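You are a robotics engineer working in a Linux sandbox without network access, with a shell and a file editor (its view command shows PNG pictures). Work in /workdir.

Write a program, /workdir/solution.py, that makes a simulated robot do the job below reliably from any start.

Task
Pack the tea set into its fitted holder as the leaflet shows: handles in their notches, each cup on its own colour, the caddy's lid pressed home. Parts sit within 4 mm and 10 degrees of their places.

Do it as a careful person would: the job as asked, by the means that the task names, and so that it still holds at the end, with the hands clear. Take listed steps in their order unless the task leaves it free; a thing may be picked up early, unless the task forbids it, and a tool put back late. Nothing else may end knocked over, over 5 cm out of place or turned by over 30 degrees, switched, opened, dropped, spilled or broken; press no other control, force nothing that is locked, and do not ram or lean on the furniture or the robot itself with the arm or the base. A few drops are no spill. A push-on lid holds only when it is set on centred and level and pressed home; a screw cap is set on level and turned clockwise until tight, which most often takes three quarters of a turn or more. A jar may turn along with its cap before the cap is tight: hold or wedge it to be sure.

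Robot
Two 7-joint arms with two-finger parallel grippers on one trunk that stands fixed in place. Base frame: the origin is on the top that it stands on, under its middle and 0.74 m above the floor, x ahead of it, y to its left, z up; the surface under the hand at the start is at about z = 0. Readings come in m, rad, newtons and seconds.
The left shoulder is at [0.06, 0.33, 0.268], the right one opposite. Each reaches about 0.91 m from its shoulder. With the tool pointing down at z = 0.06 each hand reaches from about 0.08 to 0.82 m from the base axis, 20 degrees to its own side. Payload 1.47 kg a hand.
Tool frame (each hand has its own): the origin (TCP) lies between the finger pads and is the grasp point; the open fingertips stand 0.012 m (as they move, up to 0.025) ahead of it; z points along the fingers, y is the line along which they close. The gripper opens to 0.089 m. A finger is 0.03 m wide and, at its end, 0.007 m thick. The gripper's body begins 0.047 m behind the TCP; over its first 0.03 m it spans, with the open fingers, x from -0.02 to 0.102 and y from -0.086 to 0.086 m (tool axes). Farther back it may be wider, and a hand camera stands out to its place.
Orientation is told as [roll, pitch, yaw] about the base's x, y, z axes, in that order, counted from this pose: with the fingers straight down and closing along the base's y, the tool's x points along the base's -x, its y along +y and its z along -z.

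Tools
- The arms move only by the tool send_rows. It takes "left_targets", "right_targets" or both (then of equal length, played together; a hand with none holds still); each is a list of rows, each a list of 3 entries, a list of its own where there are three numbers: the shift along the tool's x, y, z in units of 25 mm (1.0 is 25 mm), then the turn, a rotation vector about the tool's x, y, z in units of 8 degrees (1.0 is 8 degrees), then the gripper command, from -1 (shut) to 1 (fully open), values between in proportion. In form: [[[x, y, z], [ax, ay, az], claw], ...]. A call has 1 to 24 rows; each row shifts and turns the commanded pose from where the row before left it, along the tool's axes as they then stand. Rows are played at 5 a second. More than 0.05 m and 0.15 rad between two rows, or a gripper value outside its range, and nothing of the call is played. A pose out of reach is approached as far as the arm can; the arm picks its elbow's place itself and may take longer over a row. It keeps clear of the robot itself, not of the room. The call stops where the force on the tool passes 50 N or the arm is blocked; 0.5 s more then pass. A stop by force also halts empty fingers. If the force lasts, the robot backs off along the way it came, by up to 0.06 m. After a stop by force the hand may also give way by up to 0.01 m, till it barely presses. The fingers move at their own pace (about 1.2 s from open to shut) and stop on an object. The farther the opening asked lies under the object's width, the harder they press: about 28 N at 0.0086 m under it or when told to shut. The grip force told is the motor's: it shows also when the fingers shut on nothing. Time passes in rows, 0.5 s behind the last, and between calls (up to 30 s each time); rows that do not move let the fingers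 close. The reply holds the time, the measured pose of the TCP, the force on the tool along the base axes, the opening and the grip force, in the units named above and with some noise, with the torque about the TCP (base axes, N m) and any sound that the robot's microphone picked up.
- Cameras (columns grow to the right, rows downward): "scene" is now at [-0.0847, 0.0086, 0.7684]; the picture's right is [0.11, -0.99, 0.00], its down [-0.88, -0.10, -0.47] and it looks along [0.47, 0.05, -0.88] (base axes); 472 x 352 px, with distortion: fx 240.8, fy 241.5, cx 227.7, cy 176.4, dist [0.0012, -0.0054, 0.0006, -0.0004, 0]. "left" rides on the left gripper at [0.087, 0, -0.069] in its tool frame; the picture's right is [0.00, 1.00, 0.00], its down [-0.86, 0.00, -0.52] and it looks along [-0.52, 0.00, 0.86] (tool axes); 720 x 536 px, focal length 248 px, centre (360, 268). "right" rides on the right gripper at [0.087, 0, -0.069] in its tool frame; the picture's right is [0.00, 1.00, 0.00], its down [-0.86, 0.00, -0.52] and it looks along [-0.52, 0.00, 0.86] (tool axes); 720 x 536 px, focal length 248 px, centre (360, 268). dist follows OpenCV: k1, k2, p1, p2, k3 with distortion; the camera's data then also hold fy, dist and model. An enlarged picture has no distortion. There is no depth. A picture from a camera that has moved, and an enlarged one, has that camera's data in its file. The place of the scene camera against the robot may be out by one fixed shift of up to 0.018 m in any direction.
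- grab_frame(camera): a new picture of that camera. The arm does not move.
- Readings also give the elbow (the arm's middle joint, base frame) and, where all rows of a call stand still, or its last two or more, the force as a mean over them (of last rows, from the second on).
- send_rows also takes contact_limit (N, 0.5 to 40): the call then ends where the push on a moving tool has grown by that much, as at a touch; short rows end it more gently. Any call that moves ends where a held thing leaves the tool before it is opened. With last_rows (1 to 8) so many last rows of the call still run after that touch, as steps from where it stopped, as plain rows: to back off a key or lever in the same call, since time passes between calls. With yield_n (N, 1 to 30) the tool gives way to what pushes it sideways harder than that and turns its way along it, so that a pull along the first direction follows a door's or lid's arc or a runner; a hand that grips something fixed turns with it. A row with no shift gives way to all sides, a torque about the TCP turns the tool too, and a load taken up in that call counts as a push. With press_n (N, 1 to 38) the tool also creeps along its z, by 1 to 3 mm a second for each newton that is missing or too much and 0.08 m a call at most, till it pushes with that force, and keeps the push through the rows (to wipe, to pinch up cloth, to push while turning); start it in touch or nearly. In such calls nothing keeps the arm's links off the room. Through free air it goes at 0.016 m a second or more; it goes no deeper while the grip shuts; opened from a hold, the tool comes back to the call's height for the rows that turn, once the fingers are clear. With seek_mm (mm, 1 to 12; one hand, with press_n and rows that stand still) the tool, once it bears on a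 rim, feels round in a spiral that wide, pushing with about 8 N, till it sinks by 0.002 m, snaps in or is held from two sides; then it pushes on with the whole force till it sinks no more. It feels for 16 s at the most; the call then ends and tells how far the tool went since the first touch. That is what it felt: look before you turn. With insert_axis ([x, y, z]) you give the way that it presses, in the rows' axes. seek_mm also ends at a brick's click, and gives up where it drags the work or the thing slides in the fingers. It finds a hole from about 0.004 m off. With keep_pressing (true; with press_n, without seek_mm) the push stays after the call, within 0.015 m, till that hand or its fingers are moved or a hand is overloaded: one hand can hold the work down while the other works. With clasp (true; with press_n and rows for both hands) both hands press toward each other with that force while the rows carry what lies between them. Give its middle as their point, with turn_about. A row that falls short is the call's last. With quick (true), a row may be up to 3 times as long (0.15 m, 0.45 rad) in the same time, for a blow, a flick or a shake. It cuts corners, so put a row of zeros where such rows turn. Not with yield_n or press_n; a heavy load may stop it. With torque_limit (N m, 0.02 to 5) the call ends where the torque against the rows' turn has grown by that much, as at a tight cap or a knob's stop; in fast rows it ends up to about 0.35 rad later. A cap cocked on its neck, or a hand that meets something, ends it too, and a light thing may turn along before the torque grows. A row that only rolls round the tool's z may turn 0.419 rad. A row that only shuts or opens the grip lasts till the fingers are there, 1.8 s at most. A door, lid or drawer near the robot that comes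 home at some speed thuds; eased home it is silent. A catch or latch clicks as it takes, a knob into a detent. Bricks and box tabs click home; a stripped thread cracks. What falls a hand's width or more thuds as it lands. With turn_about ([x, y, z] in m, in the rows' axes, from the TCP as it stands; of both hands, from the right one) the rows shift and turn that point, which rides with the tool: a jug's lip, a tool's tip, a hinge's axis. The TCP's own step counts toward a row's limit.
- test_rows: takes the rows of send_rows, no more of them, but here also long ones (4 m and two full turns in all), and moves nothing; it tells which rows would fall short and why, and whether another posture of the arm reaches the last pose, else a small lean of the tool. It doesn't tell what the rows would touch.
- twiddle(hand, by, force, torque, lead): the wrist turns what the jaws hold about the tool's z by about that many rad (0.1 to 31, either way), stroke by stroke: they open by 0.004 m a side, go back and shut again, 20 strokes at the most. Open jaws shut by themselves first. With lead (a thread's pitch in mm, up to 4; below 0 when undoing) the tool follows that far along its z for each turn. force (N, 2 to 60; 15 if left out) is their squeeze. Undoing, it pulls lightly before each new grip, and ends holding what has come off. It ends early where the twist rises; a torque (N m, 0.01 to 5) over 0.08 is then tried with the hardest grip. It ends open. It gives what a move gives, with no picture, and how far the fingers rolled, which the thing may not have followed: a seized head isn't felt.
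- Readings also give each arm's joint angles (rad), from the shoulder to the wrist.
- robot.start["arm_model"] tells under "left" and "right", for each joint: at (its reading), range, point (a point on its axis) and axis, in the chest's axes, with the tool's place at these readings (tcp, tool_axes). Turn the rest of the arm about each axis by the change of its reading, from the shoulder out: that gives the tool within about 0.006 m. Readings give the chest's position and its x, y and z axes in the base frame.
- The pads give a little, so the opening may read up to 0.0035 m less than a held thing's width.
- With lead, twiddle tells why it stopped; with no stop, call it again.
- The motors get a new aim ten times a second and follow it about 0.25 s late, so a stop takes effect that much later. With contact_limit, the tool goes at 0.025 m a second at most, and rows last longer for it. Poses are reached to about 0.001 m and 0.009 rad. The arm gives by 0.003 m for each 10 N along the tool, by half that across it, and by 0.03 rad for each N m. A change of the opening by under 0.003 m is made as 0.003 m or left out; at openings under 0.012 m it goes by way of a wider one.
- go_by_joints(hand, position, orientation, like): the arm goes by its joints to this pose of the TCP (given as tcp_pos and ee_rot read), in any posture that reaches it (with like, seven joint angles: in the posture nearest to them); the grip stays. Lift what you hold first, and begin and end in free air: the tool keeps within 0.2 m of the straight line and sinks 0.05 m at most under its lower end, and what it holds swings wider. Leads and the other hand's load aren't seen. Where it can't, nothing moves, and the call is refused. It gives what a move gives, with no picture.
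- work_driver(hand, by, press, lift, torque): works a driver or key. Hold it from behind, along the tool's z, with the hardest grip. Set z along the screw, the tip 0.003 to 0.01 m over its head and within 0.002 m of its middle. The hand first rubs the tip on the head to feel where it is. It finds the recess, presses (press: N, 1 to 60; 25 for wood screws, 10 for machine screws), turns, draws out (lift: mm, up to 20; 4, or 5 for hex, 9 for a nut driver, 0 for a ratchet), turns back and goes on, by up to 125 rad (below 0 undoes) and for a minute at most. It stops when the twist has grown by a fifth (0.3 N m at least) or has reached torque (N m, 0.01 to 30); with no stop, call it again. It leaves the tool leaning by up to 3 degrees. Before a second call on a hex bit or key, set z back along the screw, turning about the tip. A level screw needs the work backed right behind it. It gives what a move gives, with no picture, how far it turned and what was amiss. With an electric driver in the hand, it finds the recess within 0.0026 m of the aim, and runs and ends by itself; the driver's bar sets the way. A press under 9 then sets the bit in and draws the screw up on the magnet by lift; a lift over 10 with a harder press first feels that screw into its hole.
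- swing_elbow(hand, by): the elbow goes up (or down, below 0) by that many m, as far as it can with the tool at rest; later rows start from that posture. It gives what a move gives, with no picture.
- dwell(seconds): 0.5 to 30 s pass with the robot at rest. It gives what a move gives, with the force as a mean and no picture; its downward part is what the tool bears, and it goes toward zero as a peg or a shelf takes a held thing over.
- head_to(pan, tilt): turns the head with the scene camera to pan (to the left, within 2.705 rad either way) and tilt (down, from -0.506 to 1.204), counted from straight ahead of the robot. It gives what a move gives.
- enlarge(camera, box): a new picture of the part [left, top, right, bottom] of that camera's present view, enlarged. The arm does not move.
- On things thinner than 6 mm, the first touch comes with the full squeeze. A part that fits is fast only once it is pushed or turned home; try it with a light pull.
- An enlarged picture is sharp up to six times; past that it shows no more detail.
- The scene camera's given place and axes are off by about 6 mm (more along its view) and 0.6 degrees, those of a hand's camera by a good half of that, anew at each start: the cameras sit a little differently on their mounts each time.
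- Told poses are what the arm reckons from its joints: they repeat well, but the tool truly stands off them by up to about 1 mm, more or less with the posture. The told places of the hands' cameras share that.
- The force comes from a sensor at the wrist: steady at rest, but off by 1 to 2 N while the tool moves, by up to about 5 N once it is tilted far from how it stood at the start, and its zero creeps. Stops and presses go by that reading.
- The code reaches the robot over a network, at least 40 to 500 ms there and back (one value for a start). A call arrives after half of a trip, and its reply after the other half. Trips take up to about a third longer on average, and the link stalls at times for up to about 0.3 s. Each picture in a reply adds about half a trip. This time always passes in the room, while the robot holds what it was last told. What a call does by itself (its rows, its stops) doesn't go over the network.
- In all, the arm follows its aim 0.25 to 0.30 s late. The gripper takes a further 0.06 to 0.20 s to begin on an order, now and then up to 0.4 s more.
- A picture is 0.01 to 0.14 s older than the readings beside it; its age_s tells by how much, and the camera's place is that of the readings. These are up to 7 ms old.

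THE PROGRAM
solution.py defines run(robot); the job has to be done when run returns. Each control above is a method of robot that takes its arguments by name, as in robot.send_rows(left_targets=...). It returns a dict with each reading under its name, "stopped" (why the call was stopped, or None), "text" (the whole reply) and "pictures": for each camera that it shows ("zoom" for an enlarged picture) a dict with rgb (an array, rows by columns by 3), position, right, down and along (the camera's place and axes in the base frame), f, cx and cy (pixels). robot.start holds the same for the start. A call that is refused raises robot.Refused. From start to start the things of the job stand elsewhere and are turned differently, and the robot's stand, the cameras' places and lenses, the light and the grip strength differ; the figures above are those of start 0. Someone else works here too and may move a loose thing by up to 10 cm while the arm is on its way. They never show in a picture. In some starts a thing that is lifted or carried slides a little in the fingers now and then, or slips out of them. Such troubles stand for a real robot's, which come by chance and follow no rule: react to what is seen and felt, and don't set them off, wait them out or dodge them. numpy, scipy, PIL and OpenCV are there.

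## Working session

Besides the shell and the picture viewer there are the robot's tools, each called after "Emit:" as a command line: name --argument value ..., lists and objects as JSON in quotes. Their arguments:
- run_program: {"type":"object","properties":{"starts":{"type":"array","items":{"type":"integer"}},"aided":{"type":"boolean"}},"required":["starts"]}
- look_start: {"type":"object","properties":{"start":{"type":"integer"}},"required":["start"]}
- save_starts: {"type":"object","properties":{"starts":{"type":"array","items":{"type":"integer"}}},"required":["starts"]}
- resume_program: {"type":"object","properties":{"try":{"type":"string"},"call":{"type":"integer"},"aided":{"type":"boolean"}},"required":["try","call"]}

Start 0 reads:
time_s: 0.0
left_tcp_pos: [0.4307, 0.1698, 0.2599]
left_ee_rot: [0.0, 0.0, 0.0]
left_contact_force: [0.0, 0.0, 0.0]
left_ft_torque: [0.0, 0.0, 0.0]
left_grip_width: 0.0888
left_finger_force: 0.1
left_joint angles: [0.681, -0.248, -0.25, 2.201, -0.065, 1.183, -2.677]
left_elbow: [0.0499, 0.354, 0.5652]
right_tcp_pos: [0.3728, -0.1219, 0.341]
right_ee_rot: [0.003, 0.001, -0.009]
right_contact_force: [0.0, 0.0, 0.0]
right_ft_torque: [0.0, 0.0, 0.0]
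right_grip_width: 0.0888
right_finger_force: 0.0
right_joint angles: [1.066, -0.38, -0.389, 2.061, -0.14, 1.436, -2.412]
right_elbow: [0.0472, -0.395, 0.558]
chest position: [-0.0001, 0.0, 0.2681]
chest axes: [[1.0, 0.0, 0.0], [0.0, 1.0, 0.0], [0.0, 0.0, 1.0]]
head pan, tilt: [0.113, 1.079]
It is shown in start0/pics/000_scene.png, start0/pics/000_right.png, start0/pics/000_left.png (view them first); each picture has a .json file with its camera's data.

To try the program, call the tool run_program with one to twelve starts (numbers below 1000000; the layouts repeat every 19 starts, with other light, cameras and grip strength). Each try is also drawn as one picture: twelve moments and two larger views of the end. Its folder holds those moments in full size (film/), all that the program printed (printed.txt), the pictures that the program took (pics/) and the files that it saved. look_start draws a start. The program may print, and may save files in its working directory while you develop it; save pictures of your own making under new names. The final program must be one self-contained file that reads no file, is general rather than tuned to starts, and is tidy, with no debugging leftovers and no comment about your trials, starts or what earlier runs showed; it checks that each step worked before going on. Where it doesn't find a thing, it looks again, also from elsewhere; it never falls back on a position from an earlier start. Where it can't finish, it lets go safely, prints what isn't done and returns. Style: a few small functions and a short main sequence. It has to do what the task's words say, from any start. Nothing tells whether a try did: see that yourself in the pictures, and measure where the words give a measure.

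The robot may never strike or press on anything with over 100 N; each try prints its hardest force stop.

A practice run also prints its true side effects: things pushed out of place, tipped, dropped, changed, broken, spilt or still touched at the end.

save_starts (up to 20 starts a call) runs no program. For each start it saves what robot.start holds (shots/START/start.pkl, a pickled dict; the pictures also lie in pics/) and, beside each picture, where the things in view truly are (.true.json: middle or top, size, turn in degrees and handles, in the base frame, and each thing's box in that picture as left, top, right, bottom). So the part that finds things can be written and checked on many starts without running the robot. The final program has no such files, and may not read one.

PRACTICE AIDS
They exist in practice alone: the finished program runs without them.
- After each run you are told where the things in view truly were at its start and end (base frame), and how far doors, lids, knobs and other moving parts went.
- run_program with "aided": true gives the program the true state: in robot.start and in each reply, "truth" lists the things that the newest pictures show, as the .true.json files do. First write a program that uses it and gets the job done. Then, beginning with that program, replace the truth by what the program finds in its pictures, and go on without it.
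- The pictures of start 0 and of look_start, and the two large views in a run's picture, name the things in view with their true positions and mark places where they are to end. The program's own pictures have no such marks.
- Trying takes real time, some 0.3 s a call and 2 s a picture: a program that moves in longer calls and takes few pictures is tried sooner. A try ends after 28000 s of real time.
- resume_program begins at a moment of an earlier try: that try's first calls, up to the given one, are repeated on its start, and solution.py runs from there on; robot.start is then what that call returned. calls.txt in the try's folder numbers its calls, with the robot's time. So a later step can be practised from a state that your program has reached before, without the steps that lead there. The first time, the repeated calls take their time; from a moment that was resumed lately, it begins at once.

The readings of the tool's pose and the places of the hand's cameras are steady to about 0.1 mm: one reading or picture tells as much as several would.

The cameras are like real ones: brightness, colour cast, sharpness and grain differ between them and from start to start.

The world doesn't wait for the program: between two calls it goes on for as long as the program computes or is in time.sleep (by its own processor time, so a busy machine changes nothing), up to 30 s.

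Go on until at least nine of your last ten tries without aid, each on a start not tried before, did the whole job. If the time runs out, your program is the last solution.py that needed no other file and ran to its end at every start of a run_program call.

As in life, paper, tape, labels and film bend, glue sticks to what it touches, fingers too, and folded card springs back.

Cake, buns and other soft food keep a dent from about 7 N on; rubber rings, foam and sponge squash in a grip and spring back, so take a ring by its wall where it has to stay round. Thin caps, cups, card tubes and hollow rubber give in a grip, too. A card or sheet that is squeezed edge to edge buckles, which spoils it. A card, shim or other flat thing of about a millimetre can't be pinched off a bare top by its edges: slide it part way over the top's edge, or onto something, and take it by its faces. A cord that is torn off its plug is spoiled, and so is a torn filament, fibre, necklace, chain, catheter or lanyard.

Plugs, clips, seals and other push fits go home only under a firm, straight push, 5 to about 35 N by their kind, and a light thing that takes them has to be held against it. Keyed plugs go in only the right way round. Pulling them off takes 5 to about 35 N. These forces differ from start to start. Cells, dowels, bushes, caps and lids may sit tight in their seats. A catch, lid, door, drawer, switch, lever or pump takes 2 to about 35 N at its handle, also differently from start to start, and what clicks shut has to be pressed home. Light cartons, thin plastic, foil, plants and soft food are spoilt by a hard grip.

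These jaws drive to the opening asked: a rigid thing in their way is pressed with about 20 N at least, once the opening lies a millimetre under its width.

```bash
cd /workdir; ls -laR . | head -50; cat start0/pics/*.json; nproc; python3 -c "import cv2, scipy, numpy; print(cv2.__version__, scipy.__version__, numpy.__version__)"; python3 --version
```

```text
.:
total 16
drwxr-xr-x  4 agent agent 4096 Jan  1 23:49 .
drwxr-xr-x 22 root  root  4096 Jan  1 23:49 ..
drwxr-xr-x  2 agent agent 4096 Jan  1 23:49 pics
drwxr-xr-x  3 agent agent 4096 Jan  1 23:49 start0

./pics:
total 8
drwxr-xr-x 2 agent agent 4096 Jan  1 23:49 .
drwxr-xr-x 4 agent agent 4096 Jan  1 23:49 ..

./start0:
total 12
drwxr-xr-x 3 agent agent 4096 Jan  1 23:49 .
drwxr-xr-x 4 agent agent 4096 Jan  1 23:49 ..
drwxr-xr-x 2 agent agent 4096 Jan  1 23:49 pics

./start0/pics:
total 1204
drwxr-xr-x 2 agent agent   4096 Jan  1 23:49 .
drwxr-xr-x 3 agent agent   4096 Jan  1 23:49 ..
-rw-r--r-- 1 agent agent    197 Jan  1  1970 000_left.json
-rw-r--r-- 1 agent agent 487168 Jan  1  1970 000_left.png
-rw-r--r-- 1 agent agent    196 Jan  1  1970 000_right.json
-rw-r--r-- 1 agent agent 472898 Jan  1  1970 000_right.png
-rw-r--r-- 1 agent agent    277 Jan  1  1970 000_scene.json
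-rw-r--r-- 1 agent agent 249419 Jan  1  1970 000_scene.png
{"position": [0.3456, 0.1682, 0.3285], "right": [-0.0003, 1.0, -0.0013], "down": [0.8553, 0.0009, 0.5181], "along": [0.5181, -0.0009, -0.8553], "f": 248.5, "cx": 360.0, "cy": 268.0, "age_s": 0.036}{"position": [0.2861, -0.1227, 0.4115], "right": [0.0091, 1.0, 0.0023], "down": [0.8566, -0.009, 0.5159], "along": [0.5159, -0.0027, -0.8566], "f": 248.5, "cx": 360.0, "cy": 268.0, "age_s": 0.026}{"position": [-0.0847, 0.0086, 0.7684], "right": [0.1133, -0.9936, 0.0], "down": [-0.876, -0.0999, -0.4719], "along": [0.4689, 0.0535, -0.8816], "f": 240.8, "cx": 227.7, "cy": 176.4, "fy": 241.5, "dist": [0.0012, -0.0054, 0.0006, -0.0004, 0], "model": "radial", "age_s": 0.039}2
4.12.0 1.16.1 2.3.5
Python 3.13.15
```

View /workdir/start0/pics/000_scene.png

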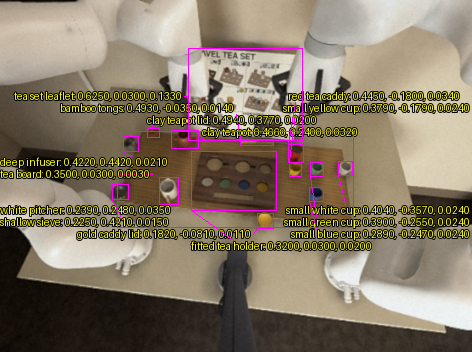

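View /workdir/start0/pics/000_right.png

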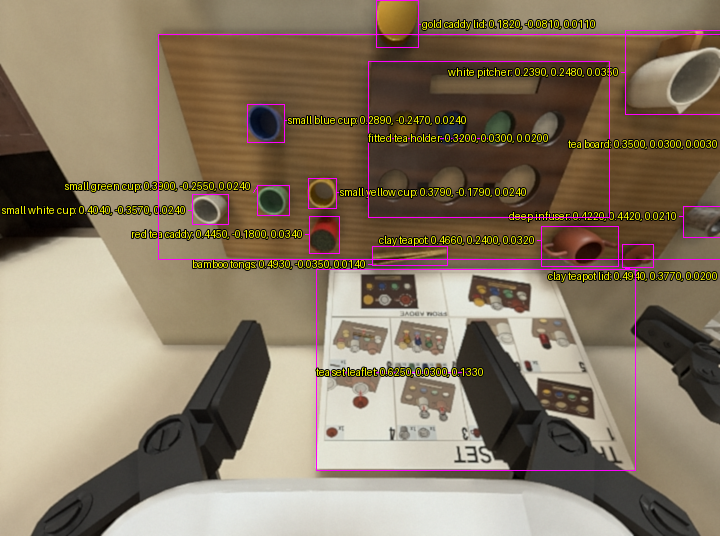

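View /workdir/start0/pics/000_left.png

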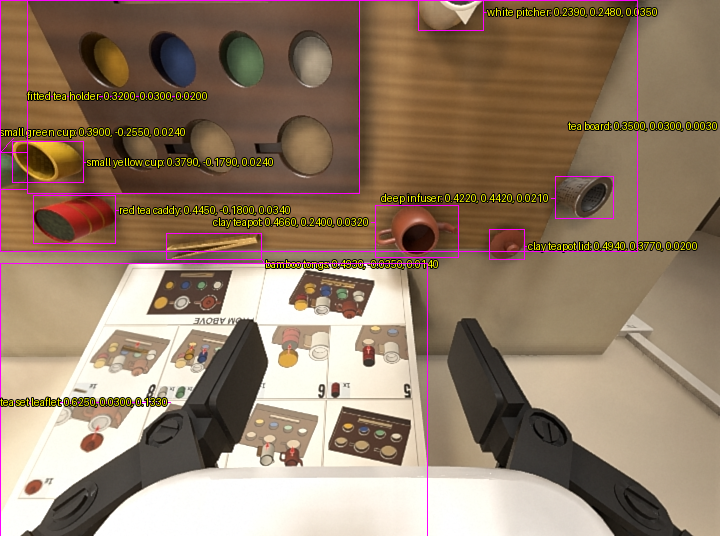

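Emit:
save_starts --starts '[0,1,2,3,4,5,6,7,8,9,10,11,12,13,14,15,16,17,18]'

```text
shots/0: start.pkl, pics/000_scene.true.json, pics/000_right.true.json, pics/000_left.true.json
shots/1: start.pkl, pics/000_scene.true.json, pics/000_right.true.json, pics/000_left.true.json
shots/2: start.pkl, pics/000_scene.true.json, pics/000_right.true.json, pics/000_left.true.json
shots/3: start.pkl, pics/000_scene.true.json, pics/000_right.true.json, pics/000_left.true.json
shots/4: start.pkl, pics/000_scene.true.json, pics/000_right.true.json, pics/000_left.true.json
shots/5: start.pkl, pics/000_scene.true.json, pics/000_right.true.json, pics/000_left.true.json
shots/6: start.pkl, pics/000_scene.true.json, pics/000_right.true.json, pics/000_left.true.json
shots/7: start.pkl, pics/000_scene.true.json, pics/000_right.true.json, pics/000_left.true.json
shots/8: start.pkl, pics/000_scene.true.json, pics/000_right.true.json, pics/000_left.true.json
shots/9: start.pkl, pics/000_scene.true.json, pics/000_right.true.json, pics/000_left.true.json
shots/10: start.pkl, pics/000_scene.true.json, pics/000_right.true.json, pics/000_left.true.json
shots/11: start.pkl, pics/000_scene.true.json, pics/000_right.true.json, pics/000_left.true.json
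shots/12: start.pkl, pics/000_scene.true.json, pics/000_right.true.json, pics/000_left.true.json
shots/13: start.pkl, pics/000_scene.true.json, pics/000_right.true.json, pics/000_left.true.json
shots/14: start.pkl, pics/000_scene.true.json, pics/000_right.true.json, pics/000_left.true.json
shots/15: start.pkl, pics/000_scene.true.json, pics/000_right.true.json, pics/000_left.true.json
shots/16: start.pkl, pics/000_scene.true.json, pics/000_right.true.json, pics/000_left.true.json
shots/17: start.pkl, pics/000_scene.true.json, pics/000_right.true.json, pics/000_left.true.json
shots/18: start.pkl, pics/000_scene.true.json, pics/000_right.true.json, pics/000_left.true.json
```

Emit:
look_start --start 1

```text
time_s: 0.0
left_tcp_pos: [0.4326, 0.1637, 0.2635]
left_ee_rot: [0.0, 0.002, 0.002]
left_contact_force: [0.0, 0.0, 0.0]
left_ft_torque: [0.0, 0.0, 0.0]
left_grip_width: 0.0888
left_finger_force: 0.1
left_joint angles: [0.686, -0.232, -0.243, 2.176, -0.059, 1.194, -2.67]
left_elbow: [0.0539, 0.351, 0.565]
right_tcp_pos: [0.4096, -0.2148, 0.2725]
right_ee_rot: [0.0, 0.0, 0.0]
right_contact_force: [0.0, 0.0, 0.0]
right_ft_torque: [0.0, 0.0, 0.0]
right_grip_width: 0.0888
right_finger_force: 0.0
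right_joint angles: [1.368, -0.609, -0.845, 2.255, -0.454, 1.344, -2.41]
right_elbow: [0.07, -0.4742, 0.5281]
chest position: [-0.0, -0.0001, 0.268]
chest axes: [[1.0, 0.0, 0.0], [0.0, 1.0, 0.0], [0.0, 0.0, 1.0]]
head pan, tilt: [-0.033, 1.056]
pictures: runs/002_start1/pics/000_scene.png, runs/002_start1/pics/000_right.png, runs/002_start1/pics/000_left.png
```

```bash
cd /workdir; ls -R shots/0 runs; cat shots/0/pics/000_scene.true.json; echo; python3 -c "
import pickle
d=pickle.load(open('shots/0/start.pkl','rb'))
for k,v in d.items():
    if k=='pictures':
        for c,p in v.items(): print(c,{a:(b if a!='rgb' else b.shape) for a,b in p.items()})
    else: print(k,repr(v))
"
```

```text
runs:
002_start1

runs/002_start1:
pics

runs/002_start1/pics:
000_left.json
000_left.png
000_right.json
000_right.png
000_scene.json
000_scene.png

shots/0:
pics
start.pkl

shots/0/pics:
000_left.json
000_left.png
000_left.true.json
000_right.json
000_right.png
000_right.true.json
000_scene.json
000_scene.png
000_scene.true.json
{"time_s": 0.0, "things": [{"name": "clay teapot", "centre": [0.466, 0.24, 0.032], "size": [0.104, 0.057, 0.052], "yaw": -78.0, "tilt": 0, "foot_top_z": [0.006, 0.058], "box": [171, 130, 198, 148]}, {"name": "deep infuser", "centre": [0.422, 0.442, 0.021], "size": [0.049, 0.047, 0.035], "yaw": -43.0, "tilt": 14, "foot_top_z": [-0.004, 0.046], "box": [123, 136, 138, 151]}, {"name": "clay teapot lid", "centre": [0.494, 0.377, 0.02], "size": [0.046, 0.046, 0.028], "yaw": -177.0, "tilt": 0, "foot_top_z": [0.006, 0.034], "box": [147, 128, 159, 137]}, {"name": "white pitcher", "centre": [0.239, 0.248, 0.035], "size": [0.078, 0.052, 0.058], "yaw": -170.0, "tilt": 0, "foot_top_z": [0.006, 0.064], "box": [159, 177, 178, 204]}, {"name": "shallow sieve", "centre": [0.225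, 0.421, 0.015], "size": [0.056, 0.053, 0.017], "yaw": -51.0, "tilt": 0, "foot_top_z": [0.006, 0.023], "box": [112, 184, 128, 199]}, {"name": "small white cup", "centre": [0.404, -0.357, 0.024], "size": [0.041, 0.039, 0.036], "yaw": -133.0, "tilt": 0, "foot_top_z": [0.006, 0.042], "box": [338, 161, 352, 175]}, {"name": "small green cup", "centre": [0.39, -0.255, 0.024], "size": [0.041, 0.039, 0.036], "yaw": 153.0, "tilt": 0, "foot_top_z": [0.006, 0.042], "box": [310, 162, 323, 176]}, {"name": "small blue cup", "centre": [0.289, -0.247, 0.024], "size": [0.041, 0.039, 0.036], "yaw": 37.0, "tilt": 0, "foot_top_z": [0.006, 0.042], "box": [309, 187, 323, 201]}, {"name": "small yellow cup", "centre": [0.379, -0.179, 0.024], "size": [0.041, 0.039, 0.036], "yaw": -105.0, "tilt": 0, "foot_top_z": [0.006, 0.042], "box": [289, 162, 301, 176]}, {"name": "red tea caddy", "centre": [0.445, -0.18, 0.034], "size": [0.042, 0.042, 0.056], "yaw": -90.0, "tilt": 0, "foot_top_z": [0.006, 0.062], "box": [288, 144, 303, 162]}, {"name": "bamboo tongs", "centre": [0.493, -0.035, 0.014], "size": [0.13, 0.016, 0.015], "yaw": -80.0, "tilt": 0, "foot_top_z": [0.006, 0.021], "box": [240, 139, 273, 145]}, {"name": "gold caddy lid", "centre": [0.182, -0.081, 0.011], "size": [0.049, 0.049, 0.015], "yaw": -14.0, "tilt": 10, "foot_top_z": [-0.001, 0.024], "box": [257, 213, 273, 228]}, {"name": "tea set leaflet", "centre": [0.625, 0.03, 0.133], "size": [0.42, 0.193, 0.265], "yaw": -90.0, "tilt": 0, "foot_top_z": [0.0, 0.265], "box": [188, 48, 302, 140]}, {"name": "fitted tea holder", "centre": [0.32, 0.03, 0.02], "size": [0.28, 0.19, 0.028], "yaw": -90.0, "tilt": 0, "foot_top_z": [0.006, 0.034], "box": [191, 151, 276, 210]}, {"name": "tea board", "centre": [0.35, 0.03, 0.003], "size": [0.8, 0.31, 0.006], "yaw":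 -90.0, "tilt": 0, "foot_top_z": [0.0, 0.006], "box": [117, 131, 353, 227]}]}
stopped None
text 'time_s: 0.0\nleft_tcp_pos: [0.4307, 0.1698, 0.2599]\nleft_ee_rot: [0.0, 0.0, 0.0]\nleft_contact_force: [0.0, 0.0, 0.0]\nleft_ft_torque: [0.0, 0.0, 0.0]\nleft_grip_width: 0.0888\nleft_finger_force: 0.1\nleft_joint angles: [0.681, -0.248, -0.25, 2.201, -0.065, 1.183, -2.677]\nleft_elbow: [0.0499, 0.354, 0.5652]\nright_tcp_pos: [0.3728, -0.1219, 0.341]\nright_ee_rot: [0.003, 0.001, -0.009]\nright_contact_force: [0.0, 0.0, 0.0]\nright_ft_torque: [0.0, 0.0, 0.0]\nright_grip_width: 0.0888\nright_finger_force: 0.0\nright_joint angles: [1.066, -0.38, -0.389, 2.061, -0.14, 1.436, -2.412]\nright_elbow: [0.0472, -0.395, 0.558]\nchest position: [-0.0001, 0.0, 0.2681]\nchest axes: [[1.0, 0.0, 0.0], [0.0, 1.0, 0.0], [0.0, 0.0, 1.0]]\nhead pan, tilt: [0.113, 1.079]'
time_s 0.0
left_tcp_pos [0.4307, 0.1698, 0.2599]
left_ee_rot [0.0, 0.0, 0.0]
left_contact_force [0.0, 0.0, 0.0]
left_ft_torque [0.0, 0.0, 0.0]
left_grip_width 0.0888
left_finger_force 0.1
left_joint angles [0.681, -0.248, -0.25, 2.201, -0.065, 1.183, -2.677]
left_elbow [0.0499, 0.354, 0.5652]
right_tcp_pos [0.3728, -0.1219, 0.341]
right_ee_rot [0.003, 0.001, -0.009]
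right_contact_force [0.0, 0.0, 0.0]
right_ft_torque [0.0, 0.0, 0.0]
right_grip_width 0.0888
right_finger_force 0.0
right_joint angles [1.066, -0.38, -0.389, 2.061, -0.14, 1.436, -2.412]
right_elbow [0.0472, -0.395, 0.558]
chest position [-0.0001, 0.0, 0.2681]
chest axes [[1.0, 0.0, 0.0], [0.0, 1.0, 0.0], [0.0, 0.0, 1.0]]
head pan, tilt [0.113, 1.079]
scene {'position': array([-0.0847,  0.0086,  0.7684]), 'right': array([ 0.1133, -0.9936,  0.    ]), 'down': array([-0.876 , -0.0999, -0.4719]), 'along': array([ 0.4689,  0.0535, -0.8816]), 'f': 240.8, 'cx': 227.7, 'cy': 176.4, 'fy': 241.5, 'dist': array([ 0.0012, -0.0054,  0.0006, -0.0004,  0.    ]), 'model': 'radial', 'age_s': 0.039, 'rgb': (352, 472, 3)}
right {'position': array([ 0.2861, -0.1227,  0.4115]), 'right': array([0.0091, 1.    , 0.0023]), 'down': array([ 0.8566, -0.009 ,  0.5159]), 'along': array([ 0.5159, -0.0027, -0.8566]), 'f': 248.5, 'cx': 360.0, 'cy': 268.0, 'age_s': 0.026, 'rgb': (536, 720, 3)}
left {'position': array([0.3456, 0.1682, 0.3285]), 'right': array([-3.0e-04,  1.0e+00, -1.3e-03]), 'down': array([0.8553, 0.0009, 0.5181]), 'along': array([ 0.5181, -0.0009, -0.8553]), 'f': 248.5, 'cx': 360.0, 'cy': 268.0, 'age_s': 0.036, 'rgb': (536, 720, 3)}
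arm_model {'left': {'at': [0.68085, -0.24871, -0.24941, 2.20016, -0.0651, 1.18264, -2.67803], 'range': [[-3.05433, 3.05433], [-2.02458, 2.05949], [-3.05433, 3.05433], [-0.05236, 3.15905], [-3.05433, 3.05433], [-1.65806, 3.10669], [-3.05433, 3.05433]], 'point': [[0.06, 0.33, 0.0], [0.06, 0.33, 0.0], [0.004, 0.3754, 0.284], [0.0504, 0.3544, 0.2965], [0.3625, 0.2041, 0.2387], [0.3625, 0.2041, 0.2387], [0.4305, 0.17, 0.1418]], 'axis': [[0.0, 0.0, -1.0], [0.6295, 0.777, 0.0], [0.1912, -0.1549, -0.9692], [0.424, 0.9036, -0.0608], [-0.8282, 0.414, 0.3778], [0.447, 0.8945, -0.0005], [-0.0004, 0.0008, 1.0]], 'slides': [False, False, False, False, False, False, False], 'tcp': [0.4306, 0.1699, -0.008], 'tool_axes': [[-1.0, -0.0002, -0.0004], [-0.0002, 1.0, -0.0008], [0.0004, -0.0008, -1.0]]}, 'right': {'at': [1.06605, -0.38083, -0.38921, 2.06211, -0.13928, 1.43553, -2.41135], 'range': [[-3.05433, 3.05433], [-2.02458, 2.05949], [-3.05433, 3.05433], [-0.05236, 3.15905], [-3.05433, 3.05433], [-1.65806, 3.10669], [-3.05433, 3.05433]], 'point': [[0.06, -0.33, 0.0], [0.06, -0.33, 0.0], [0.0073, -0.4253, 0.2721], [0.0466, -0.3955, 0.2901], [0.3164, -0.1727, 0.3199], [0.3164, -0.1727, 0.3199], [0.3733, -0.1223, 0.2229]], 'axis': [[0.0, 0.0, 1.0], [-0.8753, 0.4836, 0.0], [-0.1797, -0.3253, 0.9284], [-0.6395, 0.7557, 0.141], [0.7438, 0.6546, -0.1348], [-0.6603, 0.751, 0.0035], [-0.0023, 0.0027, -1.0]], 'slides': [False, False, False, False, False, False, False], 'tcp': [0.3729, -0.1219, 0.0731], 'tool_axes': [[-1.0, 0.009, 0.0024], [0.009, 1.0, 0.0026], [-0.0023, 0.0027, -1.0]]}}
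```

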